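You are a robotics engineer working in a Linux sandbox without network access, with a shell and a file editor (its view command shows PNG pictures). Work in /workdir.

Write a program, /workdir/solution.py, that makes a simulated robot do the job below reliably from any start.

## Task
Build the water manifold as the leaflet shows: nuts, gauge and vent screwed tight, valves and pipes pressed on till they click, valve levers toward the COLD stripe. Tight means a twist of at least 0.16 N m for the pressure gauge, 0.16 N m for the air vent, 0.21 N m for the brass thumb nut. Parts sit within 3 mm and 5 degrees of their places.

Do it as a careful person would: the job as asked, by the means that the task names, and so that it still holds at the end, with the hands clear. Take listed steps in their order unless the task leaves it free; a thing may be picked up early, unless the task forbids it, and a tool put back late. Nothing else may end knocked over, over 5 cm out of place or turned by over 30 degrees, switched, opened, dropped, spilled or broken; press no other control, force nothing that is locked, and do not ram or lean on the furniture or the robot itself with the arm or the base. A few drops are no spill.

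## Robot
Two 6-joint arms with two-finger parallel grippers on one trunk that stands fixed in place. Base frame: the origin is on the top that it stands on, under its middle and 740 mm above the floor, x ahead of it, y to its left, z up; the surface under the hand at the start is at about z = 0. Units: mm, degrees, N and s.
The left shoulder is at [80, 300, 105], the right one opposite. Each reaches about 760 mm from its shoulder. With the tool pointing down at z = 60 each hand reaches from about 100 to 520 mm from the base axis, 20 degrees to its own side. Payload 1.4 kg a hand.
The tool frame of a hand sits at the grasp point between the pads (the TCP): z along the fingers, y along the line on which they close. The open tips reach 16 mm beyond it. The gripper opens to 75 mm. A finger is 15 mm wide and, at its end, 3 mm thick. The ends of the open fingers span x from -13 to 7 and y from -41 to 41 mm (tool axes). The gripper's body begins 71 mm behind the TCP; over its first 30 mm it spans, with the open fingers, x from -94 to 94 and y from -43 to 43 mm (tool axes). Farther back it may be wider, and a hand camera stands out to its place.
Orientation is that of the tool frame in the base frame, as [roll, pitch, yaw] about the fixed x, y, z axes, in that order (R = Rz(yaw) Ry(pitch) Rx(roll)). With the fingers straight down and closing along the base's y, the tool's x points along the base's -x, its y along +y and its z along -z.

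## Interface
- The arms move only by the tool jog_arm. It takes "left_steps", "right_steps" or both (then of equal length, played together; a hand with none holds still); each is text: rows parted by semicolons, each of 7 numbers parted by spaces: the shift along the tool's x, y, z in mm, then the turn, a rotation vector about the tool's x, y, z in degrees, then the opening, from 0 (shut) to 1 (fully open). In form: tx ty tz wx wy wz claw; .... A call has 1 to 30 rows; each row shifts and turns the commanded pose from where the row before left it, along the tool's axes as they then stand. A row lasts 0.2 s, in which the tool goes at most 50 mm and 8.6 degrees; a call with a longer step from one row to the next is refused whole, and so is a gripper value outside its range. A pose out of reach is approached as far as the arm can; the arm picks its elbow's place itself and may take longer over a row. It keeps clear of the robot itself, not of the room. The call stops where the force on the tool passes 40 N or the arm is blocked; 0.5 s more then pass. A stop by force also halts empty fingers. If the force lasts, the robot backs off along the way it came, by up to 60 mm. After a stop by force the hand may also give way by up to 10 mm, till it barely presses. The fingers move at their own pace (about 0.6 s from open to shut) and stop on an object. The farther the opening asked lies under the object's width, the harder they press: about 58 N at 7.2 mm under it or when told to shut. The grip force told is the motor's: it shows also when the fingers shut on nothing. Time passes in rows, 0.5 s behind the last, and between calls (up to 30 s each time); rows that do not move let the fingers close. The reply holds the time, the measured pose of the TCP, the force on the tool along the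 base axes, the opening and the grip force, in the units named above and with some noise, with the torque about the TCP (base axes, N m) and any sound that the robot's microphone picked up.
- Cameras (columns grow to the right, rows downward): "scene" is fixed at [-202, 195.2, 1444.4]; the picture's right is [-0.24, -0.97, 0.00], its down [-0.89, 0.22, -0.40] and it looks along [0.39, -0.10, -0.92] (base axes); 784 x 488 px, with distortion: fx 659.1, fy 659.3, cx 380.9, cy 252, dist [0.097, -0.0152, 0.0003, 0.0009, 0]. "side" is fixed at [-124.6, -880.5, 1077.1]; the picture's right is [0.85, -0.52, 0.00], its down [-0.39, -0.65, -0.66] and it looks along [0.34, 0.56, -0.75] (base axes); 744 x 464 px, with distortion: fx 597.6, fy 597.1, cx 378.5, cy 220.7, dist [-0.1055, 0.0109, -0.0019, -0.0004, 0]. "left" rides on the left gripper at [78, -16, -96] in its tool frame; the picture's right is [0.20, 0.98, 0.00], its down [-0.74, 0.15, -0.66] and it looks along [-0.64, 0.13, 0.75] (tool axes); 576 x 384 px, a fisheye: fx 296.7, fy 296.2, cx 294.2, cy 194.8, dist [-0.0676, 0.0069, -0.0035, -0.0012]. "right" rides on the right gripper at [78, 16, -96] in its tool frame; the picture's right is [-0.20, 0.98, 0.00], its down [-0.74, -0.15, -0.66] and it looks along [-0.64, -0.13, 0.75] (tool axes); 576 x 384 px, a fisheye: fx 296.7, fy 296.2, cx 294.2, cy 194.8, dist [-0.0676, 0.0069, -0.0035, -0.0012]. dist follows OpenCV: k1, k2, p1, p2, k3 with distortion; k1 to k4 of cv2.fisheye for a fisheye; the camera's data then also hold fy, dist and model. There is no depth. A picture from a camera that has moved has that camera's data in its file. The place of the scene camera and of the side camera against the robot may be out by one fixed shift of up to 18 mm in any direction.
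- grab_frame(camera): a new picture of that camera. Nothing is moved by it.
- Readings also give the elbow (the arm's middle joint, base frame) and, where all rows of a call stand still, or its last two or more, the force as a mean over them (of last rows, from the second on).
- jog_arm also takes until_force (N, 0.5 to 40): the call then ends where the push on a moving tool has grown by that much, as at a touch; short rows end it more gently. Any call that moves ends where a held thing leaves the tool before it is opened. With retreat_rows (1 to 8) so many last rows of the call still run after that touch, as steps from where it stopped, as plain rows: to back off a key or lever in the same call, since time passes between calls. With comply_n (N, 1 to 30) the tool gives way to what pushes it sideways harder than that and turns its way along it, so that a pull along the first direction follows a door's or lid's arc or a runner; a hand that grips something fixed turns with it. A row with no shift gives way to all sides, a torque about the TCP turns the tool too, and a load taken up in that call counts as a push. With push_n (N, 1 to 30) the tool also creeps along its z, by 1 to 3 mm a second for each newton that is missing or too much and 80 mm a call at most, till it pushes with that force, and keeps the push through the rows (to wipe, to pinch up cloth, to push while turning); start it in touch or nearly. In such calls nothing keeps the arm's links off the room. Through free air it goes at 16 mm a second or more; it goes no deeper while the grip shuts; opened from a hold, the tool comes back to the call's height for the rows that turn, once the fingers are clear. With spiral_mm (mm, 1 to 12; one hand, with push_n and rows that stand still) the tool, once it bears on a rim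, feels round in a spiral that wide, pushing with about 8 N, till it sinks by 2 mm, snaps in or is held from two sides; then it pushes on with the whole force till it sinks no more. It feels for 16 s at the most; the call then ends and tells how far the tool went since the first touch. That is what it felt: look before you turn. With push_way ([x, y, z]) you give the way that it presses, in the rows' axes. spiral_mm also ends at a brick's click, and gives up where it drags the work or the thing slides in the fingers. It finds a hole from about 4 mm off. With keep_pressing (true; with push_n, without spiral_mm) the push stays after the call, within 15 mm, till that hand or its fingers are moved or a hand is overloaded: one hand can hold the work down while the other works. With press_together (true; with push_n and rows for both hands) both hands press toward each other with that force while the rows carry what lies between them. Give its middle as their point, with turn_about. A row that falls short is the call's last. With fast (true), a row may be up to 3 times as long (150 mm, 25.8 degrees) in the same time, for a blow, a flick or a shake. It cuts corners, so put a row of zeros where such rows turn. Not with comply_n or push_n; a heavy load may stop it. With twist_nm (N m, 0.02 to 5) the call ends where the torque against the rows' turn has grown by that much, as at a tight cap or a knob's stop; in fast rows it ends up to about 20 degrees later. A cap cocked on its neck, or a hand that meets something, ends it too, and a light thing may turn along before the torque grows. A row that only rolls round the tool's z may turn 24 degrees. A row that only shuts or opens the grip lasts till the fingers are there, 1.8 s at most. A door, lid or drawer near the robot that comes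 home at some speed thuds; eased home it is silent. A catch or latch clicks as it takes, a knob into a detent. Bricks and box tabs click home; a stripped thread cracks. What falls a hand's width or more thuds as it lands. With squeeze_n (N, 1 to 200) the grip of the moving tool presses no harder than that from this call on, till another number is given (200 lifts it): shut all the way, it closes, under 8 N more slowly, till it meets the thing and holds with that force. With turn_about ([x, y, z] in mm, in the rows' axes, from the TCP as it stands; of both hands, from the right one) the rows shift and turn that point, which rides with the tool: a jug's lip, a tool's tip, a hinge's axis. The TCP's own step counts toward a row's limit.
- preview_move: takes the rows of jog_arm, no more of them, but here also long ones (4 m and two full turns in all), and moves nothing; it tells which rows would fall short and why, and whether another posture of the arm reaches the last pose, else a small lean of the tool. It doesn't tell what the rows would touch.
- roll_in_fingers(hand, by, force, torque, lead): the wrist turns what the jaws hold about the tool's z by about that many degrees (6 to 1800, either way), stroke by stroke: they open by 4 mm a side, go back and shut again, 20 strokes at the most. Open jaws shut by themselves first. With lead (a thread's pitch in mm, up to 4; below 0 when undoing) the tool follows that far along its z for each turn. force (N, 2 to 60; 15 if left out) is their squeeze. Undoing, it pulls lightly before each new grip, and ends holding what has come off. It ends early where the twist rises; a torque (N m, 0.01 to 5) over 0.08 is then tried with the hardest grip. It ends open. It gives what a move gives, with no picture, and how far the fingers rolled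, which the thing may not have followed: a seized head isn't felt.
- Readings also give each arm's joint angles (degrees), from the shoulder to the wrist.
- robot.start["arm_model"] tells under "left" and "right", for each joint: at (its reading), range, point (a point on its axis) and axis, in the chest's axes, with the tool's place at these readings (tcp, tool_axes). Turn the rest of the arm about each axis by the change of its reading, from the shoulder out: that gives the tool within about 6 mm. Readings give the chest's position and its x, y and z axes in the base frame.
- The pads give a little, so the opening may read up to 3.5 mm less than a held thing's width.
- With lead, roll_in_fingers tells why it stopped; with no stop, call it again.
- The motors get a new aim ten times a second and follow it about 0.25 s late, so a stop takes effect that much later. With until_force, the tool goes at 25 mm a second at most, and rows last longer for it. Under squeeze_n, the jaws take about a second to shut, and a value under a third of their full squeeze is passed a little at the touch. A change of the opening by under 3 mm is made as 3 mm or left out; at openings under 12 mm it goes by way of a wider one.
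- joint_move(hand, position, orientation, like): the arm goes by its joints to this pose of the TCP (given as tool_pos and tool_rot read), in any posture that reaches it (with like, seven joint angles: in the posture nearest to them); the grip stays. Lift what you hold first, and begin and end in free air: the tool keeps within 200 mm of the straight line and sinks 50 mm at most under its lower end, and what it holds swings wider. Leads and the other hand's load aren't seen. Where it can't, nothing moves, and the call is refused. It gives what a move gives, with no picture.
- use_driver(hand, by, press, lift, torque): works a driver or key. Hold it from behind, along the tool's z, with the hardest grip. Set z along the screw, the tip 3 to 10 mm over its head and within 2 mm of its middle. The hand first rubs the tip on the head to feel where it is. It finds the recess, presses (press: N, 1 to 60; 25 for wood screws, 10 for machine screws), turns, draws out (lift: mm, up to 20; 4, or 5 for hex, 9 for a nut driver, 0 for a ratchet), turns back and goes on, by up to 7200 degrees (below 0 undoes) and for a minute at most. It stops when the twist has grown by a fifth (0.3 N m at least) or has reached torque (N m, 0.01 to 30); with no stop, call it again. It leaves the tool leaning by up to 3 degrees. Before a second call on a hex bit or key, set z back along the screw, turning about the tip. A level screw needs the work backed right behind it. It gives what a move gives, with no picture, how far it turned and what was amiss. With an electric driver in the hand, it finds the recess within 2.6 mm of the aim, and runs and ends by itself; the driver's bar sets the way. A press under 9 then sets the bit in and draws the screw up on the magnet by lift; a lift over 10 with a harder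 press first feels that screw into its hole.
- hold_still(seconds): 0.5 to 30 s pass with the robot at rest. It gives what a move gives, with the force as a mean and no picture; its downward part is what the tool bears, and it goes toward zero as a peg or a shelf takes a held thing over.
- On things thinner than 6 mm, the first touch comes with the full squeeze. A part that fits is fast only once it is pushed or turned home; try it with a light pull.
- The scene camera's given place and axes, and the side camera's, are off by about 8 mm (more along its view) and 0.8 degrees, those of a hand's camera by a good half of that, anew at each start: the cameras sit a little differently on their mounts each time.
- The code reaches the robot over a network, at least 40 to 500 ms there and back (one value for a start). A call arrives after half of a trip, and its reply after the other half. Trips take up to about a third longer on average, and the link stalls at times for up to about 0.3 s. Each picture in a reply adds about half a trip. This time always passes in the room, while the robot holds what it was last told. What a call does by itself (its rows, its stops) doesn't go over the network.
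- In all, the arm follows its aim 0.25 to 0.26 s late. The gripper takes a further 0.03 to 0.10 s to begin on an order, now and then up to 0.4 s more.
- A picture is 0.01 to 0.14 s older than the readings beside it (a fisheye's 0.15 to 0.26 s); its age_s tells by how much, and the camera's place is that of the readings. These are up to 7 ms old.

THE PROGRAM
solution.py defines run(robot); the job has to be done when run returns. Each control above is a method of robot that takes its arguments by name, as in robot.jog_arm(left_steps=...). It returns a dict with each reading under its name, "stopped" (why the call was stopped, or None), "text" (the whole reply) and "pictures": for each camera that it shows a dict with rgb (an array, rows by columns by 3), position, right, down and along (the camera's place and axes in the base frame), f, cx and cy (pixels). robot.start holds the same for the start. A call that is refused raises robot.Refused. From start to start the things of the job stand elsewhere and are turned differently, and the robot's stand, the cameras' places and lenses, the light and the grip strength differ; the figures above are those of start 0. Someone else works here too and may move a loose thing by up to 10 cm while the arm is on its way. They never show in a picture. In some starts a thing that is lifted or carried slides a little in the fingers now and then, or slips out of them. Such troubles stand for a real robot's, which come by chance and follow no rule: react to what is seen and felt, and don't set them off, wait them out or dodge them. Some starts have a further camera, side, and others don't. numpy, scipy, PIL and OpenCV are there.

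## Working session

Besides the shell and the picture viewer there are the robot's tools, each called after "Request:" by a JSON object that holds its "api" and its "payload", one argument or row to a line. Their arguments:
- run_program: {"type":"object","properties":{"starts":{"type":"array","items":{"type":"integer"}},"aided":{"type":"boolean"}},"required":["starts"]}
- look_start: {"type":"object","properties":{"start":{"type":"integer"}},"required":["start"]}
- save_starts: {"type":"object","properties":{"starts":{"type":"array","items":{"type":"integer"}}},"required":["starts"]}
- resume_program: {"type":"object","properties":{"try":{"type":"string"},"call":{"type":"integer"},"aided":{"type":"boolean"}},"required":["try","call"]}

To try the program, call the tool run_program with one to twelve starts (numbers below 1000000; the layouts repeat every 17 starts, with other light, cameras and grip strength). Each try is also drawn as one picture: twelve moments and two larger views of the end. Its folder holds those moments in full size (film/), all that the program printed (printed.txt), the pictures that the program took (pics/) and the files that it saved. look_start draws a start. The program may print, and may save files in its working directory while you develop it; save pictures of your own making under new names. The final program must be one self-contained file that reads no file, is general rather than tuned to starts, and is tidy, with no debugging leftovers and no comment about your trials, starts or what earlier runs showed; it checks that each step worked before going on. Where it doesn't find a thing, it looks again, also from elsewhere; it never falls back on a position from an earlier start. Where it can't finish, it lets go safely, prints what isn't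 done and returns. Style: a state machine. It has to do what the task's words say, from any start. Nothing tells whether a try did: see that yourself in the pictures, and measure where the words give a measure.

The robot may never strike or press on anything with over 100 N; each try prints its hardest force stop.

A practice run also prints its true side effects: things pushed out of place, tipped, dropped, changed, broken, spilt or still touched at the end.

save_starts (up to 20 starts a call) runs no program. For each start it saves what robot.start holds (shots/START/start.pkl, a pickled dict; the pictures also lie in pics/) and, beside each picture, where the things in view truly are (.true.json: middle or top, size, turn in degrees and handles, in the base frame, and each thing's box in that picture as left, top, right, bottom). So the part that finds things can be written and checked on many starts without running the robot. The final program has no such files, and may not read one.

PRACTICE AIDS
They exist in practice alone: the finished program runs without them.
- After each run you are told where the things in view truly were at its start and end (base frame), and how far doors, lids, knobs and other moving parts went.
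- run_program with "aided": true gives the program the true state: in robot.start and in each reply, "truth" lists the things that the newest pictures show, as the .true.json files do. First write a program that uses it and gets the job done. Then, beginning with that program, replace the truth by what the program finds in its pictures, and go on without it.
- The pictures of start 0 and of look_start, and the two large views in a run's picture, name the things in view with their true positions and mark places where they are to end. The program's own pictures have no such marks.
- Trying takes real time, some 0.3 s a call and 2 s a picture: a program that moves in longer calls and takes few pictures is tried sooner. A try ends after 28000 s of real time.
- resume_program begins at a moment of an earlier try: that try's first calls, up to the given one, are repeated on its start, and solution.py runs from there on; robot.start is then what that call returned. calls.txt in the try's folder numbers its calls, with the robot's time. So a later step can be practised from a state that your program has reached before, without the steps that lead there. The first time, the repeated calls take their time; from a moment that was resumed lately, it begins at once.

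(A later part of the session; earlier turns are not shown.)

```bash
cd /workdir && cat src/03_vision.py src/06_hand.py
```

```text
# ------------------------------------------------------------------------------------ vision

WOOD, GREY, BLACK, RED, BLUE, BRASS, COPPER = range(7)


def sigmoid(x):
    return 1 / (1 + np.exp(np.clip(-x, -30, 30)))


def wood_tone(pictures):
    """The table's tint and brightness, against which all colours are judged."""
    small = [cv2.GaussianBlur(rgb, (0, 0), 1.5)[::4, ::4].reshape(-1, 3) for rgb in pictures]
    r, g, b = np.log(np.vstack(small).astype(np.float32) + 4).T
    warmth = 0.5 * (r - g) - 0.86 * (b - g)
    wood = (g > 3.9) & (warmth > 0.17) & (warmth < 0.55) & (r - g < 0.35)
    return np.median(np.c_[r - g, b - g, g][wood if wood.any() else slice(None)], 0)


def classify(rgb, tone):
    """For each pixel, how likely each of the seven colours is."""
    r, g, b = np.moveaxis(np.log(cv2.GaussianBlur(rgb.astype(np.float32), (0, 0), 0.6) + 4), -1, 0)
    u, v, light = r - g - tone[0], b - g - tone[1], g - tone[2]
    cool, hue = -0.5 * u + 0.86 * v, np.degrees(np.arctan2(-v, u))
    warm = sigmoid((np.maximum(np.maximum(u, -v), 0.75 * (u - v)) - 0.25) / 0.04)
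    red, brass = sigmoid((26 - hue) / 4), sigmoid((hue - 63) / 3)
    blue = (1 - warm) * sigmoid((cool - 0.52) / 0.06)
    dark = sigmoid((-0.5 - light) / 0.1)
    rest = 1 - warm - blue
    neutral = rest * sigmoid((cool - 0.1 + 0.05 * dark) / 0.025)
    return np.stack([rest - neutral, neutral * (1 - dark), neutral * dark, warm * red, blue,
                     warm * brass, warm * (1 - red) * (1 - brass)], -1)


def sample(image, uv):
    """Bilinear values of an image at a two-dimensional array of pixel places."""
    uv = uv.astype(np.float32)
    return cv2.remap(image, uv[..., 0], uv[..., 1], cv2.INTER_LINEAR,
                     borderMode=cv2.BORDER_REPLICATE)


def given_pose(picture):
    u, _, v = np.linalg.svd(np.array([picture[k] for k in ("right", "down", "along")]).T)
    T = shift(*picture["position"])
    T[:3, :3] = u @ v
    return T


class View:
    """A picture with its lens, its pose and the bodies that hide things in it."""

    def __init__(self, picture, pose, tone):
        self.rgb, self.pose, self.tone, self.cover = picture["rgb"], pose, tone, []
        self.focal = np.array([picture["f"], picture.get("fy", picture["f"])])
        self.centre = np.array([picture["cx"], picture["cy"]])
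        self.fisheye = picture.get("model") == "fisheye"
        self.dist = np.array(picture.get("dist", [0] * 5), float)
        self.set_colours(classify(self.rgb, tone))

    def set_colours(self, chances):
        self.chances = (255 * chances + 0.5).clip(0, 255).astype(np.uint8)
        self.layers = [np.ascontiguousarray(c) for c in np.split(self.chances, [4], -1)]

    @property
    def eye(self):
        return self.pose[:3, 3]

    def pixel(self, X):
        """Pixel places of points in the camera's frame."""
        x, y, z, k = X[..., 0], X[..., 1], X[..., 2], self.dist
        if self.fisheye:
            r = np.hypot(x, y) + 1e-9
            t = np.arctan2(r, z)
            s = np.minimum(t * t, 2.0)
            gain = t * (1 + s * (k[0] + s * (k[1] + s * (k[2] + s * k[3])))) / r
            return np.stack([x * gain, y * gain], -1) * self.focal + self.centre
        x, y = x / np.maximum(z, 1e-3), y / np.maximum(z, 1e-3)
        s = np.minimum(x * x + y * y, 2.0)
        gain = 1 + s * (k[0] + s * (k[1] + s * k[4]))
        return np.stack([x * gain + 2 * k[2] * x * y + k[3] * (s + 2 * x * x),
                         y * gain + 2 * k[3] * x * y + k[2] * (s + 2 * y * y)],
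                        -1) * self.focal + self.centre

    def project(self, points):
        return self.pixel(apply(inv(self.pose), points))

    def rays(self, uv):
        """World directions through pixel places."""
        m, k = (np.asarray(uv, float) - self.centre) / self.focal, self.dist
        if self.fisheye:
            t = d = norm(m)[..., None] + 1e-9
            for _ in range(8):
                s = np.minimum(t * t, 2.0)
                t = d / (1 + s * (k[0] + s * (k[1] + s * (k[2] + s * k[3]))))
            X = np.concatenate([m / d * np.sin(t), np.cos(t)], -1)
        else:
            X = np.concatenate([m, np.ones_like(m[..., :1])], -1)
            for _ in range(12):
                X[..., :2] += (uv - self.pixel(X)) / self.focal
        return unit(X) @ self.pose[:3, :3].T

    def on_level(self, uv, z):
        d = self.rays(uv)
        return self.eye + d * ((z - self.eye[2]) / np.minimum(d[..., 2], -0.02))[..., None]

    def inside(self, uv, pad=3):
        height, width = self.rgb.shape[:2]
        ok = ((uv > pad) & (uv < np.array([width, height]) - 1 - pad)).all(-1)
        return ok & (norm(uv - self.centre) < 281 - pad) if self.fisheye else ok

    def colours(self, uv):
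        return np.concatenate([sample(layer, uv) for layer in self.layers], -1) / np.float32(255)

    def mask(self, bodies, grow=0):
        """The pixels that some bodies cover."""
        out = np.zeros(self.rgb.shape[:2], np.uint8)
        for solids, T in bodies:
            seen = inv(self.pose) @ T
            for solid in solids:
                for piece in solid.pieces:
                    X = apply(seen, piece)
                    X = X[X[:, 2] > 0.1 * norm(X)]
                    if len(X) > 2:
                        corners = cv2.convexHull(self.pixel(X).round().astype(np.int32))
                        cv2.fillConvexPoly(out, corners, 1)
        return cv2.dilate(out, np.ones((2 * grow + 1,) * 2, np.uint8)) > 0

    def edges(self, uv, outline, reach):
        """How far along its normal each outline point's edge lies, and how clear that edge is."""
        normal, rows = outline.normal, np.arange(len(uv))
        stride, width = max(1.0, reach / 10), 3
        half = int(np.ceil(reach / stride))
        along = (np.arange(-half - width, half + width) + 0.5) * stride
        chance = self.colours(uv[:, None] + normal[:, None] * along[:, None])
        inner = chance[rows, :, outline.inner]
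        outer = np.where(outline.outer[:, None] < 0, 1 - inner,
                         0.7 * chance[rows, :, outline.outer] + 0.3 * (1 - inner))
        total = np.pad(np.cumsum(inner - outer, 1), ((0, 0), (1, 0)))
        step = (2 * total[:, width:-width] - total[:, :-2 * width] - total[:, 2 * width:]) / (2 * width)
        offsets = np.arange(-half, half + 1) * stride
        best = np.argmax(step * np.exp(-0.5 * (offsets / reach) ** 2), 1)
        offset, clarity = offsets[best], np.clip(step[rows, best], 0, 1)
        if stride > 1:
            return offset, clarity
        along = offset[:, None] + np.arange(-3.5, 3.6, 0.5)
        shade = sample(self.rgb, uv[:, None] + normal[:, None] * along[..., None]).astype(float)
        change = shade[:, -5:].mean(1) - shade[:, :5].mean(1)
        profile = (shade * unit(change)[:, None]).sum(2)
        slope = profile[:, 3:] - profile[:, :-3]
        j = 2 + np.argmax(slope[:, 2:-2], 1)
        before, peak, after = slope[rows, j - 1], slope[rows, j], slope[rows, j + 1]
        fine = np.clip(0.5 * (before - after) / np.minimum(before - 2 * peak + after, -1e-6), -1, 1)
        contrast = norm(change) ** 2
        return offset + (j + fine) * 0.5 - 2.75, clarity * contrast / (contrast + 225)


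class Solid:
    """A convex piece of one colour. Only traced pieces give edges to look for."""

    def __init__(self, points, colour, traced=True):
        hull = ConvexHull(points)
        P = self.points = hull.points
        self.colour, self.traced = colour, traced
        _, first, face = np.unique(np.round(hull.equations, 4) + 0.0, axis=0,
                                   return_index=True, return_inverse=True)
        self.planes, self.triangles = hull.equations[first], P[hull.simplices]
        self.normals = hull.equations[:, :3]
        edges = np.array([(*np.delete(hull.simplices[i], k), face[i], face[j])
                          for i, near in enumerate(hull.neighbors) for k, j in enumerate(near)
                          if face[i] < face[j]])
        self.ends, self.faces = edges[:, :2], edges[:, 2:]
        self.middle = (P.min(0) + P.max(0)) / 2
        self.radius = norm(P - self.middle).max()
        self.pieces = self.cut(40.0)

    def placed(self, T):
        return Solid(apply(T, self.points), self.colour, self.traced)

    def cut(self, length):
        """The corners of slices no longer than the given length."""
        axis = np.ptp(self.points, axis=0).argmax()
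        low, high = self.points[:, axis].min(), self.points[:, axis].max()
        count = int(np.ceil((high - low) / length))
        if count == 1:
            return [self.points]
        a, b = self.points[self.ends[:, 0]], self.points[self.ends[:, 1]]
        span = (b - a)[:, axis] + 1e-9
        pieces = []
        for start, end in itertools.pairwise(np.linspace(low, high, count + 1)):
            t = np.clip((np.array([[start], [end]]) - a[:, axis]) / span, 0, 1)
            P = (a + (b - a) * t[..., None]).reshape(-1, 3)
            P = P[(P[:, axis] > start - 1e-3) & (P[:, axis] < end + 1e-3)]
            pieces.append(np.unique(P.round(2), axis=0))
        return pieces


def box(x, y, z, colour, traced=True):
    return Solid(grid(x, y, z), colour, traced)


def drum(width, z, colour, at=np.eye(4), sides=20, phase=0.0, traced=True):
    """A cylinder along z, or a cone if two widths are given."""
    widths = np.broadcast_to(width, 2) * (1.008 if sides > 8 else 1.0)
    points = np.vstack([ring(w / 2, level, sides, phase=phase) for w, level in zip(widths, z)])
    return Solid(apply(at, points), colour, traced)


class Skin:
    """Points spread evenly over the outside of some solids, with their normals and colours."""

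    WAYS = unit([way for way in grid(*[range(-2, 3)] * 3) if np.abs(way).max() == 2])

    def __init__(self, solids, spacing):
        chance, found = np.random.default_rng(0), []
        for solid in solids:
            a, b, c = np.moveaxis(solid.triangles, 1, 0)
            areas = np.cumsum(norm(np.cross(b - a, c - a))) / 2 / spacing ** 2
            weight = 2.0 if solid.colour in (GREY, WOOD) and areas[-1] > 300 else 1.0
            k = np.searchsorted(areas, np.arange(0.5, areas[-1], weight ** 3))
            shares = chance.dirichlet(np.ones(3), len(k))
            P, N = (solid.triangles[k] * shares[..., None]).sum(1), solid.normals[k]
            outside = np.all([((P + out * N) @ s.planes[:, :3].T + s.planes[:, 3]).max(1) > 0
                              for s in solids for out in (0.05, 0.6)], 0)
            if solid.colour != WOOD:
                found.append(np.c_[P, N, np.full((len(k), 2), (solid.colour, weight ** 3 * spacing ** 2))][outside])
        found = np.vstack(found)
        self.points, self.normals, self.areas = found[:, :3], found[:, 3:6], found[:, 7]
        self.colours, self.solids = found[:, 6].astype(int), solids

    @functools.cache
    def exposed(self, way):
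        """Which points the solids themselves do not hide from one of the ways."""
        eye = 2000 * self.WAYS[way]
        hidden = cast([(self.solids, np.eye(4))], eye, unit(self.points - eye))[0] < norm(self.points - eye) - 1
        return ~hidden | (self.normals @ self.WAYS[way] < 0.05)


def cast(bodies, eye, rays):
    """Depth, colour and body number of what each ray hits first."""
    depth, colour, owner = np.full(len(rays), 1e9), np.full(len(rays), -1), np.full(len(rays), -1)
    for number, (solids, T) in enumerate(bodies):
        origin, d = (eye - T[:3, 3]) @ T[:3, :3], rays @ T[:3, :3]
        middles = np.array([s.middle for s in solids]) - origin
        spare = norm(middles) ** 2 - np.array([s.radius for s in solids]) ** 2
        near = (middles @ d.T > np.sqrt(np.maximum(spare, 0))[:, None]) | (spare < 0)[:, None]
        for k in np.flatnonzero(near.any(1)):
            planes, i = solids[k].planes, np.flatnonzero(near[k])
            slope = planes[:, :3] @ d[i].T
            t = -(planes[:, :3] @ origin + planes[:, 3])[:, None] / np.where(
                np.abs(slope) < 1e-12, 1e-12, slope)
            leaving = slope > -1e-12
            enter, leave = np.where(leaving, -1e9, t).max(0), np.where(leaving, t, 1e9).min(0)
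            hit = (enter < leave) & (enter > 0) & (enter < depth[i])
            depth[i[hit]], colour[i[hit]], owner[i[hit]] = enter[hit], solids[k].colour, number
    return depth, colour, owner


@dataclass
class Outline:
    """Points of a body where two colours meet in a view, with their normals in the picture."""
    points: np.ndarray
    normal: np.ndarray
    inner: np.ndarray
    outer: np.ndarray


def trace(view, solids, T, others, spacing):
    seen = inv(view.pose) @ T
    eye = inv(seen)[:3, 3]
    ends, owner = [], []
    for k, solid in enumerate(solids):
        if solid.traced:
            front = (solid.planes[:, :3] @ eye + solid.planes[:, 3] > 0)[solid.faces]
            ends.append(solid.points[solid.ends[front[:, 0] != front[:, 1]]])
            owner += [k] * len(ends[-1])
    a, b = np.moveaxis(np.vstack(ends), 1, 0)
    counts = np.radians(angle_between(a - eye, b - eye)) * view.focal[0] / spacing
    starts = np.r_[0, np.cumsum(counts)]
    marks = np.arange(0.5, starts[-1])
    edge = np.searchsorted(starts, marks) - 1
    P = a[edge] + (b - a)[edge] * ((marks - starts[edge]) / counts[edge])[:, None]
    X = apply(seen, P)
    uv = view.pixel(X)
    ok = view.inside(uv) & (X[:, 2] > 5)
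    P, uv, depth, along, owner = P[ok], uv[ok], norm(X[ok]), (b - a)[edge[ok]], np.array(owner, int)[edge[ok]]
    out = unit(np.cross(P - eye, along))
    out *= np.sign(((P - np.array([s.middle for s in solids])[owner]) * out).sum(1))[:, None]
    normal = unit((view.pixel(apply(seen, P + along * 1e-3)) - uv)[:, ::-1] * [1, -1])
    normal *= np.sign(((view.pixel(apply(seen, P + out * 0.1)) - uv) * normal).sum(1))[:, None]
    pixel_size = (depth / view.focal[0])[:, None]
    rays = unit(np.vstack([P + out * pixel_size * k - eye for k in (-0.15, -1.6, 0.9, 2.2)]))
    hits = cast([(solids, T), *view.cover, *others], view.eye, rays @ T[:3, :3].T)
    far, colour, body = (h.reshape(4, -1) for h in hits)
    inner = np.array([s.colour for s in solids])[owner]
    ok = ((body[0] == 0) & (far[0] > depth - 4) & (colour[0] == inner) & (colour[1] == inner)
          & (colour[2] != inner) & (colour[3] == colour[2]))
    return Outline(P[ok], normal[ok], inner[ok], colour[2][ok])


def outline_slopes(view, T, outline):
    """Pixel places of an outline, and how its points move along their normals with the pose."""
    seen = inv(view.pose) @ T
    X = apply(seen, outline.points)
    uv = view.pixel(X)
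    G = np.stack([((view.pixel(X + 0.01 * seen[:3, k]) - uv) * outline.normal).sum(1) * 100
                  for k in range(3)], 1)
    return uv, np.c_[G, np.radians(np.cross(outline.points, G))]


@dataclass
class Fit:
    """A fitted pose, what the picture tells about it, and the share of edges that were found."""
    pose: np.ndarray
    information: np.ndarray
    score: float = 0.0
    count: int = 0


def belief(T, place, angle, axes=np.eye(4)):
    """The information matrix of spreads that are given along the axes of another pose."""
    R = np.kron(np.eye(2), axes[:3, :3].T @ T[:3, :3])
    spreads = np.r_[np.broadcast_to(place, 3), np.broadcast_to(angle, 3)]
    return R.T @ np.diag(spreads ** -2.0) @ R


def fit(view, solids, T, prior, others=(), reaches=(8, 4, 2), anchor=None):
    """Moves a body from pose T until its outline lies on the picture's edges."""
    anchor = T if anchor is None else anchor
    for reach in reaches:
        outline = trace(view, solids, T, others, 4.5 if reach > 5 else 3.0)
        if len(outline.points) < 8:
            return Fit(T, np.zeros((6, 6)))
        for _ in range(2):
            uv, J = outline_slopes(view, T, outline)
            offset, clarity = view.edges(uv, outline, reach)
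            clarity, x, away = clarity * (clarity > 0.15), np.zeros(6), untwist(inv(anchor) @ T)
            for scale in reach * np.array([0.6, 0.4, 0.25, 0.25]):
                weight = clarity / ((1 + ((offset - J @ x) / scale) ** 2) * max(1.0, scale)) ** 2
                information = (J.T * weight) @ J
                x = np.linalg.solve(information + prior, J.T @ (weight * offset) - prior @ away)
            T = T @ twist(x)
    found = np.minimum(2 * clarity, 1) * np.exp(-0.5 * ((offset - J @ x) / 0.9) ** 2)
    return Fit(T, information, float(found.mean()), len(found))


# ------------------------------------------------------------------------------------- hands

FULL_OPENING = 75.0
FRICTION_LEAD = np.array([0.25, 0.49, 0.52, 0.38, 0.36, 0.39])
DOWNWARD = np.array([1.0, 1.0, 1.0, -1.0, 1.0, 1.0])
STIFFNESS = np.radians([80.0, 80.0, 80.0, 10.0, 10.0, 10.0])
RUN_UP = np.array([6.0, 4.0, 2.7, 1.3, 0.5, 0.0])


class Setback(Exception):
    """A step did not come off; the state machine looks again and starts that part anew."""


class Hand:
    """One arm with its gripper and camera."""

    def __init__(self, robot, name):
        self.robot, self.name, self.side = robot, name, SIDE[name]
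        self.arm, self.opening, self.slack = Arm(self.side), FULL_OPENING, 0.0
        self.reply = robot.start
        self.aim = self.read_pose()
        self.q = inverse(self.side, self.aim)
        self.carry(0.0, np.zeros(3))
        self.mount = inv(self.aim) @ given_pose(robot.start["pictures"][name])
        self.tone = wood_tone([robot.start["pictures"][name]["rgb"]])

    def reading(self, what):
        return self.reply[f"{self.name}_{what}"]

    def read_pose(self):
        T = shift(*self.reading("tool_pos"))
        T[:3, :3] = Rotation.from_euler("xyz", self.reading("tool_rot"), degrees=True).as_matrix()
        return T

    @property
    def tool(self):
        return self.arm.tool(self.q, self.slack)

    @property
    def width(self):
        return float(self.reading("grip_width"))

    def carry(self, weight, centre):
        """Allows from now on for a weight that hangs at a point of the tool."""
        self.weight, self.centre, self.droop, self.strain = weight, centre, np.zeros(6), np.zeros(6)

    def strain_for(self, q, force, point):
        """How far the soft joints' aims must lie beyond them to exert a force at a point of the tool."""
        return jacobian(self.side, q + self.arm.zeros, point)[:, :3] @ force / STIFFNESS

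    def allowance(self, q):
        return self.droop + self.strain_for(q, UP * self.weight, self.centre)

    def note(self, reply):
        self.reply = reply
        q = inverse(self.side, self.read_pose())
        moved, self.q = q - self.q, q
        self.slack = float(np.clip(self.slack - moved[0] / Arm.PLAY[0], -1, 1))

    def rows(self, poses):
        """The text that takes the commanded pose through these read poses."""
        lines = []
        for T in poses:
            step = np.r_[untwist(inv(self.aim) @ T), self.opening / FULL_OPENING]
            lines.append(" ".join(f"{value:.4f}" for value in step))
            self.aim = T
        return "; ".join(lines)

    def play(self, poses, **options):
        """Runs through read poses, and tells why that stopped early, if it did."""
        for first in range(0, len(poses), 30):
            steps = {f"{self.name}_steps": self.rows(poses[first:first + 30])}
            self.note(self.robot.jog_arm(**steps, **options))
            if self.reply["stopped"]:
                self.aim = self.read_pose()
                return self.reply["stopped"]
        return None

    def pause(self):
        self.note(self.robot.hold_still(seconds=0.5))

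    def set_opening(self, opening, **options):
        self.opening = float(np.clip(opening, 0, FULL_OPENING))
        self.play([self.aim], **options)

    def paced(self, q, speeds):
        """Read poses along a close-set joint path, one a row, at speeds in mm a row."""
        T = forward(self.side, q)
        step = inv(T[:-1]) @ T[1:]
        turns = np.degrees(Rotation.from_matrix(step[:, :3, :3]).magnitude())
        along = np.r_[0, np.cumsum(np.maximum(norm(step[:, :3, 3]), 4.6 * turns) + 1e-6)]
        limits = np.broadcast_to(speeds, len(q)).astype(float)
        limits[[0, -1]] = 10.0
        speeds = np.sqrt((limits ** 2 + 36 * np.abs(along[:, None] - along)).min(1))
        rows = np.r_[0, np.cumsum(np.diff(along) / speeds[1:])]
        marks = np.linspace(0, rows[-1], int(rows[-1]) + 2)[1:]
        return list(forward(self.side, np.stack([np.interp(marks, rows, joint) for joint in q.T], 1)))

    def follow(self, waypoints, roomy):
        """Moves along a joint path, fast where the given test finds room and slowly elsewhere."""
        way = np.sign(waypoints[-1] - next(
            (q for q in waypoints[::-1] if travel_cost(q, waypoints[-1]) > 1), waypoints[-1]))
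        q = close_set([inverse(self.side, self.aim), *waypoints[1:-1],
                       waypoints[-1] + way * FRICTION_LEAD + self.allowance(waypoints[-1])])
        stopped = self.play(self.paced(q, np.where(roomy(q), 80.0, 24.0)), fast=True)
        if stopped:
            raise Setback(f"the {self.name} arm was stopped: {stopped}")

    def joints_for(self, goal, slack):
        wanted = self.arm.exact(goal, slack)
        if margin(wanted) < 0:
            raise Setback(f"the {self.name} arm does not reach")
        return wanted

    def steer(self, aims, **options):
        """Runs through joint aims, one a row, with rows put in between where they lie too far apart."""
        aims = np.clip(aims, LIMITS[:, 0] + 0.3, LIMITS[:, 1] - 0.3)
        rows, before = [], inverse(self.side, self.aim)
        for q in aims:
            distance, angle = gap(forward(self.side, before), forward(self.side, q))
            count = int(max(distance / 42, angle / 8.2)) + 1
            rows += list(np.linspace(before, q, count + 1)[1:])
            before = q
        return self.play(list(forward(self.side, np.array(rows))), **options)

    def glide(self, goal, mm=8.0, **options):
        """Takes the tool straight to a world pose, so many mm a row, and tells why it stopped early."""
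        wanted = self.joints_for(goal, self.slack)
        change, held = wanted - self.q, inverse(self.side, self.aim) - self.strain
        lead = np.sign(change) * FRICTION_LEAD + self.allowance(wanted)
        moving, self.strain = np.abs(change) > 0.25, np.zeros(6)
        held = np.clip(held, self.q + self.allowance(wanted) - FRICTION_LEAD, self.q + self.allowance(wanted) + FRICTION_LEAD)
        start, end = (forward(self.side, np.where(moving, q + lead, held)) for q in (self.q, wanted))
        move = untwist(inv(start) @ end)
        count = int(max(norm(move[:3]) / mm, norm(move[3:]) / 4)) + 1
        poses = np.array([start @ twist(move * k / count) for k in range(1, count + 1)])
        return self.steer(inverse(self.side, poses), **options)

    def exert(self, forces, point, **options):
        """Bears on what the tool touches with these forces, one a row, without turning."""
        base = inverse(self.side, self.aim) - self.strain
        strains = np.array([self.strain_for(self.q, force, point) for force in forces])
        self.strain = strains[-1]
        return self.steer(base + strains, **options)

    def relax(self):
        """Lets the joints' aims come to where the joints are, so that nothing springs on opening."""
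        self.strain = np.zeros(6)
        self.steer(np.linspace(inverse(self.side, self.aim), self.q, 3)[1:])

    def wrench(self, point, way=0.0):
        """The force and torque that the joints' lag shows, less the friction of joints that move."""
        lag = inverse(self.side, self.aim) - self.q - self.allowance(self.q) - way * FRICTION_LEAD
        return np.linalg.solve(jacobian(self.side, self.q + self.arm.zeros, point), STIFFNESS * lag)

    def settle(self, goal, within=1.2, tries=3):
        """Comes to a pose with a slow run-up of all joints, which friction upsets least."""
        wanted = self.joints_for(goal, -1.0)
        for _ in range(tries):
            path = wanted + self.allowance(wanted) + DOWNWARD * FRICTION_LEAD * (1 - RUN_UP[:, None])
            path = np.clip(path, LIMITS[:, 0] + 0.3, LIMITS[:, 1] - 0.3)
            lead_in = self.paced(close_set([inverse(self.side, self.aim), path[0]]), 30.0)
            if self.play(lead_in + list(forward(self.side, path))):
                raise Setback(f"the {self.name} hand met something")
            miss = self.tool[:3, 3] - goal[:3, 3]
            if norm(miss * [1, 1, 0.4]) < within:
                break
            self.droop = self.droop + np.array([0.3, 0.6, 0.6, 0.6, 0.4, 0.4]) * (wanted - self.q)
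        return miss

    def picture(self):
        return self.robot.grab_frame(camera=self.name)["pictures"][self.name]

    def view_of(self, picture, q, slack):
        tool = self.arm.tool(q, slack)
        view = View(picture, tool @ self.mount, self.tone)
        view.cover = [(gripper_solids(round(self.width)), tool)]
        return view

    def look(self):
        self.pause()
        return self.view_of(self.picture(), self.q, self.slack)

    def find_mount(self, pictures):
        """Places the camera on the hand by the open fingers, which stand still in its pictures."""
        self.tone = wood_tone([p["rgb"] for p in pictures])
        steady = np.mean([p["rgb"] for p in pictures], 0).astype(np.uint8)
        view = View({**pictures[0], "rgb": steady}, self.mount, self.tone)
        light = np.log(steady[..., 1] + 4.0)
        dark = sigmoid((np.percentile(light[200:300, 120:460], 30) + 0.3 - light) / 0.08)
        view.set_colours(np.eye(7)[WOOD] * (1 - dark[..., None]) + np.eye(7)[BLACK] * dark[..., None])
        fingers = fit(view, gripper_solids(75), np.eye(4), belief(np.eye(4), 4, 0.5),
                      reaches=(20, 12, 8, 5, 3, 2, 2))
        if fingers.score > 0.6:
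            self.mount = inv(fingers.pose) @ self.mount
        return fingers.score > 0.6


class Calibration:
    """A Kalman filter over the errors of both arms and the plate's place, fed with plate views."""

    def __init__(self, hands, plate):
        self.hands = hands
        self.state = np.r_[Arm.USUAL, Arm.USUAL, plate[:2, 3], heading(plate[:3, 0])]
        self.covariance = np.diag(np.r_[Arm.SPREAD, Arm.SPREAD, 50, 50, 10] ** 2)

    @staticmethod
    def plate_of(state):
        return shift(*state[24:26]) @ turn("z", state[26])

    @property
    def plate(self):
        return self.plate_of(self.state)

    def loosen(self, mm, degrees, plate=None):
        """Allows for the plate having been moved."""
        self.covariance[24:, 24:] += np.diag([mm, mm, degrees]) ** 2
        if plate is not None:
            self.state[24:] = np.r_[plate[:2, 3], heading(plate[:3, 0])]

    def update(self, hand, q, slack, view, found):
        first = 12 * self.hands.index(hand)
        used = np.r_[first:first + 12, 24:27]
        measured = inv(view.pose) @ found.pose

        def miss(state):
            camera = Arm(hand.side, state[first:first + 12]).tool(q, slack) @ hand.mount
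            return untwist(inv(self.plate_of(state)) @ camera @ measured)

        lever = np.eye(6)
        lever[:3, 3:] = np.radians(np.cross(inv(measured)[:3, 3], np.eye(3)).T)
        noise = (np.linalg.inv(found.information + np.eye(6) * 1e-4)
                 + lever @ np.diag([0.45] * 3 + [0.13] * 3) ** 2 @ lever.T)
        state, steps = self.state, np.eye(27)
        for _ in range(3):
            error, J = miss(state), np.zeros((6, 27))
            J[:, used] = np.stack([(miss(state + 0.01 * steps[k]) - error) * 100 for k in used], 1)
            spread = J @ self.covariance @ J.T + noise
            surprise = error + J @ (self.state - state)
            if surprise @ np.linalg.solve(spread, surprise) > 40:
                self.loosen(3, 1)
                spread = J @ self.covariance @ J.T + noise
            gain = self.covariance @ J.T @ np.linalg.inv(spread)
            state = self.state - gain @ surprise
        if surprise @ np.linalg.solve(spread, surprise) > 100:
            return False
        self.state, self.covariance = state, self.covariance - gain @ spread @ gain.T
        for k, each in enumerate(self.hands):
            each.arm = Arm(each.side, state[12 * k:12 * k + 12])
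        return True


def viewpoints(arm, target, distance):
    """Postures whose camera sees a point between the fingertips, and how steeply each looks down."""
    yaw, tilt, way = grid(range(-180, 180, 15), (0, 12, 24, 36, 50, 65), range(-90, 91, 30)).T
    outward = heading(np.asarray(target) - shoulder(arm.side))
    T = turn("z", outward + way) @ turn("y", 180 - tilt) @ turn("z", yaw)
    sight = T[:, :3, :3] @ unit([-0.43, 0.1 * arm.side, 0.9])
    T[:, :3, 3] = target - sight * distance - T[:, :3, :3] @ [78, -16 * arm.side, -96]
    return arm.solve(T), angle_between(sight, -UP)
```

```bash
cd /workdir && cat src/07_recognition.py src/08_bench.py
```

```text
# ------------------------------------------------------------------------------- recognition

def square(size):
    return np.ones((size, size), np.uint8)


class Evidence:
    """For each colour, how much each pixel of a view speaks for or against a part being there."""

    def __init__(self, view):
        chances = view.chances.copy()
        chances[..., BRASS] = cv2.morphologyEx(view.chances[..., BRASS], cv2.MORPH_CLOSE, square(5))
        chances[..., RED:COPPER] = cv2.dilate(chances[..., RED:COPPER], square(3))
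        chances = chances / np.float32(255)
        self.view, self.wood = view, chances[..., WOOD]
        self.votes = 1.4 * chances - 0.4 - 0.6 * self.wood[..., None] * (1 - chances)
        self.votes[..., GREY] += 0.5 * self.wood + 0.3 * chances[..., BLACK]
        shade = sigmoid((view.tone[2] - 0.7 - np.log(view.rgb[..., 1] + np.float32(4))) / 0.1)
        self.votes[..., BLACK] = np.maximum(self.votes[..., BLACK], 1.2 * shade * self.wood - 1)
        self.open = view.inside(np.moveaxis(np.indices(self.wood.shape)[::-1], 0, -1), 1)
        self.hide(~self.open | view.mask(view.cover, 4))

    def hide(self, mask):
        self.open &= ~mask
        self.votes[mask] = 0

    def explain(self, bodies):
        """Sets aside the colours of known bodies, but not those of what may lie on them."""
        mask = self.view.mask(bodies, 2)
        self.open &= ~mask
        self.votes[mask] = self.votes[mask].clip(0)
        for colour in range(GREY, COPPER + 1):
            own = [([solid for solid in solids if solid.colour == colour], T) for solids, T in bodies]
            self.votes[self.view.mask(own, 3), colour] = 0

    def seeds(self, colour, reach):
        """Pixel places spread over the patches of one colour that lie on the table within reach."""
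        patch = (self.votes[..., colour] > 0.2).astype(np.uint8)
        if colour in (BLACK, GREY):
            patch = cv2.morphologyEx(cv2.morphologyEx(patch, cv2.MORPH_CLOSE, square(3)), cv2.MORPH_OPEN, square(3))
        _, labels, stats, centres = cv2.connectedComponentsWithStats(patch)
        sizes = norm(self.view.on_level(centres, 15.0) - self.view.eye) / self.view.focal[0]
        found = []
        for k in np.flatnonzero(stats[1:, 4] * sizes[1:] ** 2 > (80 if colour in NAMES else 150)) + 1:
            pixels = np.argwhere(labels == k)[:, ::-1].astype(np.float32)
            count = int(len(pixels) * sizes[k] ** 2 / 900)
            found.append(centres[k])
            if 1 < count < 9:
                cv2.setRNGSeed(0)
                found += list(cv2.kmeans(pixels, count, None, (3, 8, 1.0), 1, cv2.KMEANS_PP_CENTERS)[2])
        found = np.array(found, float).reshape(-1, 2)
        places = self.view.on_level(found, 15.0)
        return found[(self.view.rays(found)[:, 2] < -0.3) & (places[:, 0] > 20)
                     & (norm(places - self.view.eye) < reach)]

    def weigh(self, kind, poses, offsets=np.zeros((1, 2)), most=220):
        """For each pose and each shift in the picture: the area that speaks for it, shows, and faces us."""
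        step = slice(None, None, max(1, len(kind.skin.points) // most))
        skin, view = kind.skin, self.view
        points = apply(poses, skin.points[step])
        facing = (skin.normals[step] @ np.swapaxes(poses[:, :3, :3], 1, 2) * unit(view.eye - points)).sum(-1)
        weights = np.maximum(facing, 0) * skin.areas[step] * step.step
        if kind.radius < 50:
            ways = (apply(inv(poses), [view.eye])[:, 0] - kind.middle) @ Skin.WAYS.T
            weights *= np.array([skin.exposed(int(way))[step] for way in ways.argmax(1)])
        uv = (view.project(points)[:, None] + offsets[:, None] + 0.5).astype(np.int32)
        rows, columns = np.clip(uv[..., 1], 0, len(self.open) - 1), np.clip(uv[..., 0], 0, self.open.shape[1] - 1)
        votes = (self.votes[rows, columns, skin.colours[step]] * weights[:, None]).sum(-1)
        return votes, (self.open[rows, columns] * weights[:, None]).sum(-1), weights.sum(-1)

    def guess(self, kind, seed, mark, rest):
        """The best pose of one rest that puts a mark near a seed, its votes, and their share of its area."""
        upright = abs(rest[2, 2]) > 0.99
        yaws = np.arange(0, 1 if kind.round and upright else 180 if kind is CLAMP else 360, kind.yaw_step)
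        poses = turn("z", yaws) @ rest
        marks = apply(poses, [mark])[:, 0]
        place = self.view.on_level(seed, marks[0, 2])
        poses[:, :3, 3] += place - marks
        stride = 5.0 * self.view.focal[0] / norm(place - self.view.eye)
        for steps in ((-1, 0, 1), (-1.8, -1.2, -0.6, 0, 0.6, 1.2, 1.8)):
            offsets = grid(steps, steps) * stride
            votes, shown, whole = self.weigh(kind, poses, offsets)
            poses, (i, j) = poses[np.argsort(-votes.max(1))[:3]], np.unravel_index(votes.argmax(), votes.shape)
        moved = self.view.on_level(seed + offsets[j], place[2]) - place
        return shift(*moved) @ poses[0], votes[i, j], votes[i, j] / max(shown[i, j], 0.6 * whole[i])

    def on_wood(self, kind, T):
        """Whether a thing is ringed by the table, which the pictures on the leaflet are not."""
        around = self.view.project(ring(kind.radius + 12, 0, 36, apply(T, kind.middle)))
        known = self.view.inside(around) & (sample(self.open.astype(np.uint8), around[None])[0] > 0)
        return known.sum() < 10 or sample(self.wood, around[None])[0, known].mean() > 0.3


class Sighting:
    """A part's fitted pose in a view, and how well the colours there bear it out."""

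    def __init__(self, evidence, kind, found):
        self.kind, self.fit, self.pose = kind, found, found.pose
        self.centre = apply(found.pose, kind.middle)
        self.support, shown, whole = (float(x.flat[0]) for x in evidence.weigh(kind, found.pose[None], most=600))
        self.visible, self.share = shown / whole, self.support / max(shown, 0.5 * whole)
        nearness = min(1.0, (240 / norm(self.centre - evidence.view.eye)) ** 0.7)
        self.refuted = self.visible > 0.6 and self.share < 0.15 - 1.2 * (1 - nearness)
        self.quality = found.score * np.clip(self.share / 0.55, 0, 1) * min(1.0, 0.3 + self.visible) * nearness

    @property
    def worth(self):
        return self.support * self.fit.score ** 2

    @property
    def clear(self):
        return self.share > 0.38 and self.fit.score > 0.45

    @property
    def sure(self):
        return self.share > 0.42 and self.fit.score > 0.6


def examine(evidence, kind, T, others=(), reaches=(10, 6, 3, 2)):
    """Fits a loose part's outline from a rough pose."""
    height, lean = (5.0, 8.0) if kind in (CLAMP, VENT, GAUGE) else (2.5, 3.0)
    prior = belief(T, (25, 25, height), (lean, lean, 15))
    return Sighting(evidence, kind, fit(evidence.view, kind.solids, T, prior, others, reaches))


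def recognise(evidence, kinds, others=(), reach=2500.0, reaches=(8, 5, 3, 2)):
    """All parts of these kinds that a view shows, the clearest first. They are hidden in the evidence."""
    tried, sightings = [], []
    for colour in sorted({colour for kind in kinds for colour, _ in kind.marks}):
        for seed in evidence.seeds(colour, reach):
            guesses = [(kind, *evidence.guess(kind, seed, mark, rest)) for kind in kinds
                       for c, mark in kind.marks if c == colour for rest in kind.rests]
            for kind, T, _, _ in sorted((g for g in guesses if g[3] > 0.25), key=lambda g: -g[2])[:3]:
                if not any(kind is other and max(gap(T, pose)) < 6 for other, pose in tried):
                    tried.append((kind, T))
                    sightings.append(examine(evidence, kind, T, others, reaches))
    found = []
    for sighting in sorted(sightings, key=lambda s: -s.worth):
        sighting = Sighting(evidence, sighting.kind, sighting.fit)
        if sighting.clear and evidence.on_wood(sighting.kind, sighting.pose):
            found.append(sighting)
            evidence.hide(evidence.view.mask([(sighting.kind.solids, sighting.pose)], 2))
    return found


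# --------------------------------------------------------------------- what is on the table

CHART_STEP = 4
CHART = np.dstack([map_places()[::CHART_STEP, ::CHART_STEP], np.zeros(np.array(MAP_SHAPE) // CHART_STEP)])
OWN_SPACE = (CHART[..., 0] < 440) & (np.abs(CHART[..., 1]) < 390)
SHOULDER_RANGE = np.minimum(*(norm(CHART[..., :2] - shoulder(side)[:2]) for side in SIDE.values()))
WORKSPACE = (CHART[..., 0] > 20) & (SHOULDER_RANGE < 740) & (SHOULDER_RANGE > 80)
LOOK_NOISE = np.diag([0.8, 0.8, 0.8, 0.4, 0.4, 0.4]) ** 2


def merged(*estimates):
    """The pose and the information that several pairs of pose and information come to."""
    base = estimates[0][0]
    total = sum(information for _, information in estimates)
    pull = sum(information @ untwist(inv(base) @ T) for T, information in estimates)
    return base @ twist(np.linalg.solve(total + 1e-3 * np.eye(6), pull)), total


def sight_value(eye, points):
    """How well parts at these points of the table can be made out from a camera's place."""
    distance = norm(points - eye)
    return np.clip((eye[..., 2] / distance - 0.45) / 0.3, 0, 1) * np.clip((620 - distance) / 220, 0, 1)


@dataclass(eq=False)
class Part:
    """A loose part, and what the looks since it last moved have told about its pose."""
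    kind: Kind
    pose: np.ndarray
    quality: float = 0.0
    hole: tuple = None
    failures: int = 0
    information: np.ndarray = field(default_factory=lambda: np.zeros((6, 6)))

    @property
    def centre(self):
        return apply(self.pose, self.kind.middle)

    @property
    def body(self):
        return self.kind.solids, self.pose

    def move(self, pose, quality):
        self.pose, self.quality, self.information = pose, quality, np.zeros((6, 6))

    def turn_by(self, symmetry):
        """Describes the same place of the part in another of its equal frames."""
        R = np.kron(np.eye(2), symmetry[:3, :3])
        R[:3, 3:] = np.radians(np.cross(symmetry[:3, 3], symmetry[:3, :3].T).T)
        self.pose, self.information = self.pose @ symmetry, R.T @ self.information @ R

    def update(self, sighting):
        kind, pose, told = self.kind, sighting.pose, sighting.fit.information
        estimates = [(pose, told @ np.linalg.inv(np.eye(6) + LOOK_NOISE @ told) + belief(pose, 30, 15))]
        distance, angle = gap(self.pose, pose)
        if distance < 7 and angle < 14:
            estimates.append((self.pose, 0.3 * self.information))
        else:
            self.quality = 0.0
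        pose, self.information = merged(*estimates)
        rest, level = kind.resting(pose)
        if level:
            rest = rest @ max(kind.symmetries, key=lambda S: np.trace(inv(pose) @ rest @ S))
            pose = merged((pose, self.information), (rest, belief(rest, (1e3, 1e3, 1.5), (0.3, 0.3, 1e3))))[0]
        self.pose, self.quality = pose, max(self.quality, sighting.quality)

    def clashes_with(self, other):
        """Whether this part and another one, or a sighting, claim the same room."""
        if CLAMP in (self.kind, other.kind) and NUT in (self.kind, other.kind):
            return False
        mine = apply(self.pose, self.kind.middle + 0.6 * (self.kind.hull - self.kind.middle))
        theirs = apply(other.pose, other.kind.middle + 0.6 * (other.kind.hull - other.kind.middle))
        return norm(mine[:, None] - theirs).min() < 5


@dataclass(frozen=True)
class Joint:
    """How a part goes onto its seat. Heights are those of its foot above the seat.

    Out of line it first touches at the height entry; within the radius play it slips on. Led to the
    height probe, it is felt to be on if it gets below the height caught.
    """
    way: str
    entry: float
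    probe: float
    caught: float
    play: float
    torque: float = 0.0
    turns: float = 0.0


@dataclass(eq=False)
class Step:
    """One part of the leaflet. It is placed once the part is on its seat, and done once it is fast."""
    panel: int
    kind: Kind
    seat: np.ndarray
    joint: Joint
    carrier: "Step" = None
    placed: bool = False
    fast: bool = False
    done: bool = False
    failures: int = 0
    turned: float = 0.0


def leaflet():
    rows, ends = ((RED, BAR_Y), (BLUE, -BAR_Y)), (-SADDLE_X, SADDLE_X)
    bars = {colour: Step(2, BARS[colour], shift(0, y, 13.7), Joint("lay", 27, -1, 8, 3.0)) for colour, y in rows}
    clamps = [Step(3, CLAMP, shift(x, 0, 41.8), Joint("lay", 25, 11, 16.5, 1.3)) for x in ends]
    nuts = [Step(4, NUT, shift(x, 0, 53.8), Joint("screw", 13, 4, 8.2, 1.3, 0.21, 5.6)) for x in ends]
    nipple = Joint("screw", 8.5, 1, 6.0, 1.8, 0.16, 3.75)
    fittings = [Step(5, kind, shift(NIPPLE_X, y, 48), nipple, bars[colour])
                for kind, (colour, y) in zip((VENT, GAUGE), rows)]
    valves = [Step(6 + (colour == BLUE), VALVES[colour], shift(x, y, 48), Joint("press", 19.5, 7, 13.5, 2.5),
                   bars[colour]) for colour, y in rows for x in STUB_XS]
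    pipes = [Step(8, PIPES[valve.kind.solids[1].colour], shift(z=35) @ valve.seat, Joint("press", 21, 8, 13.5, 1.5),
                  valve) for valve in valves]
    return [*bars.values(), *clamps, *nuts, *fittings, *valves, *pipes]


class Chart:
    """Where the table has been seen to be bare, where it is blocked, and where a look may be worthwhile."""

    def __init__(self):
        self.seen, self.wood, self.ridges = np.zeros((3, *CHART.shape[:2]))
        self.stood_on = np.zeros(CHART.shape[:2], bool)
        self.interest = np.zeros(CHART.shape[:2])

    def note(self, view, bodies, weight=1.0):
        uv = view.project(CHART)
        shows = view.inside(uv, 8) & (sample(view.mask(bodies + view.cover, 5).astype(np.uint8), uv) == 0)
        trust = weight * shows * (unit(view.eye - CHART)[..., 2] - 0.35).clip(0)
        mm = view.focal[0] / max(view.eye[2], 250)
        light = np.log(cv2.GaussianBlur(view.rgb[..., 1].astype(np.float32), (0, 0), 1.8 * mm) + 4)
        grooves = cv2.morphologyEx(light, cv2.MORPH_BLACKHAT, square(2 * round(7 * mm) + 1))
        self.seen += trust
        self.wood += trust * (view.colours(uv)[..., WOOD] > 0.5)
        self.ridges += trust * sample(cv2.GaussianBlur(np.minimum(grooves, 0.4), (0, 0), 5.5 * mm), uv)
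        self.interest *= 1 - 0.9 * shows * sight_value(view.eye, CHART)

    def bare(self):
        return (self.wood > 0.6 * self.seen) & (self.ridges < 0.07 * self.seen)

    def blocked(self):
        """The leaflet, the walls and any other wide stretch that is not seen to be table."""
        other = (~OWN_SPACE & ~self.stood_on & (self.wood <= 0.6 * self.seen)).astype(np.uint8)
        return cv2.morphologyEx(cv2.morphologyEx(other, cv2.MORPH_CLOSE, square(3)), cv2.MORPH_OPEN, square(7)) > 0

    def walls(self):
        """Heights of what blocks the table. They rise away from the robot, as a leaning leaflet does."""
        blocked = self.blocked()
        total = np.cumsum(blocked, 0)
        run = total - np.maximum.accumulate(np.where(blocked, 0, total), 0)
        heights = np.where(blocked, 40 + 1.7 * run * CHART_STEP * CELL, 0)
        return np.kron(heights, np.ones((CHART_STEP, CHART_STEP))).astype(np.float32)

    def wonder(self, place, radius):
        """Makes a look round a place worthwhile."""
        self.interest = np.maximum(self.interest, np.exp(-norm(CHART[..., :2] - place[:2]) / radius))


class Bench:
    """The plate with what has been built on it, the rack and the loose parts."""

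    def __init__(self):
        self.plate, self.rack, self.loose, self.steps = None, None, [], leaflet()
        self.chart, self.mishaps = Chart(), []

    def assembly(self, without=None):
        """The plate with all that is on it, as bodies in the plate's frame."""
        return [(PLATE.solids, np.eye(4))] + [(step.kind.solids, step.seat) for step in self.steps
                                              if step.placed and step is not without]

    def built(self, without=None):
        return [] if self.plate is None else [(solids, self.plate @ T) for solids, T in self.assembly(without)]

    def bodies(self, without=None):
        rack = [] if self.rack is None else [(RACK_WOOD, self.rack)]
        return self.built(without) + rack + [part.body for part in self.loose if part is not without]

    def heights(self, without=None):
        things = height_map(self.bodies(without))
        self.chart.stood_on |= grown(things, 20)[::CHART_STEP, ::CHART_STEP] > 0
        return np.maximum(things, self.chart.walls())

    def parts(self, kind):
        return [part for part in self.loose if part.kind is kind]

    def lacking(self, kind):
        """How many more parts of a kind are needed than are known."""
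        return sum(step.kind is kind and not step.placed for step in self.steps) - len(self.parts(kind))

    def lose(self, part, place):
        if part in self.loose:
            self.loose.remove(part)
        self.chart.wonder(place, 110)

    def absorb(self, view, reach, held=None, lost=None):
        """Brings the known parts within reach of a view up to date, and adds new ones.

        A lost kind of part is also looked for on the plate. Returns the parts that were seen.
        """
        evidence = Evidence(view)
        evidence.hide(view.mask([(STAND, np.eye(4))], 2))
        if lost is None:
            evidence.hide(view.mask(self.built(), 3))
        else:
            evidence.explain(self.built())
        seen, doubted = self.find_rack(evidence, reach, held), {}
        for part in sorted(self.loose, key=lambda part: -part.kind.radius):
            if part is held or part.hole:
                continue
            sighting = Sighting(evidence, part.kind, Fit(part.pose, None))
            if sighting.visible > 0.3 and norm(part.centre - view.eye) < reach + part.kind.radius:
                sighting = examine(evidence, part.kind, part.pose, self.bodies(without=part))
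                if not sighting.sure:
                    doubted[part] = sighting
                    continue
                part.update(sighting)
                seen.append(part)
            evidence.hide(view.mask([part.body], 3))
        others = self.built() + [part.body for part in seen]
        bars = [kind for kind in BARS.values() if any(s.kind is kind and not s.placed for s in self.steps)]
        small = [kind for kind in SMALL_KINDS if any(s.kind is kind and not s.placed for s in self.steps)]
        pipes = [kind for kind in PIPES.values() if kind is lost or any(part.kind is kind for part in doubted)]
        for kinds in (bars, small + pipes):
            for sighting in recognise(evidence, kinds, others, reach):
                seen += self.admit(sighting, doubted, held)
        for part, sighting in doubted.items():
            if part in self.loose and part not in seen:
                if sighting.refuted:
                    self.lose(part, part.centre)
                elif sighting.clear and sighting.quality > 0.6 * part.quality:
                    part.update(sighting)
                    seen.append(part)
        self.chart.note(view, self.bodies(without=held))
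        return seen

    def admit(self, sighting, doubted, held):
        """Takes in a newly recognised part, unless one that has been seen better is in its place."""
        rivals = [part for part in self.loose if part is not held and part.clashes_with(sighting)]
        if any(part.quality > 1.2 * sighting.quality and not (part in doubted and doubted[part].refuted)
               for part in rivals):
            return []
        part = next((part for part in rivals if part.kind is sighting.kind), Part(sighting.kind, sighting.pose))
        self.loose = [other for other in self.loose if other not in rivals] + [part]
        part.move(sighting.pose, 0.0)
        part.update(sighting)
        return [part]

    def find_rack(self, evidence, reach, held):
        """Places the rack by the pipes that are still in it, and returns these if they are seen."""
        racked = [part for part in self.loose if part.hole and part is not held]
        holes = RACK_HOLES if self.rack is None else tuple(sorted(part.hole for part in racked))
        if not holes:
            return []
        kind, view, sighting = rack_kind(holes), evidence.view, None
        others = self.built() + [part.body for part in self.loose if not part.hole and part is not held]
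        if self.rack is not None:
            sighting = Sighting(evidence, kind, Fit(self.rack, None))
            if sighting.visible < 0.4 or norm(self.rack[:3, 3] - view.eye) > reach + 80:
                evidence.hide(view.mask([part.body for part in racked], 4))
                return []
            prior = belief(self.rack, (15, 15, 2), (0.5, 0.5, 2))
            sighting = Sighting(evidence, kind, fit(view, kind.solids, self.rack, prior, others, (10, 6, 3, 2)))
        if sighting is None or sighting.share < 0.2:
            sighting = next(iter(recognise(evidence, [kind], others, reach + 80)), None)
        if sighting is None or not sighting.clear or (self.rack is None and sighting.visible < 0.9):
            return []
        if self.rack is None:
            racked = [Part(PIPES[hole[0]], sighting.pose, hole=hole) for hole in holes]
            self.loose += racked
        self.rack = shift(*sighting.pose[:3, 3]) @ turn("z", heading(sighting.pose[:3, 0]))
        for part in racked:
            part.move(self.rack @ shift(*part.hole[1:], 8), sighting.quality)
        evidence.hide(view.mask([part.body for part in racked], 3))
        return racked
```

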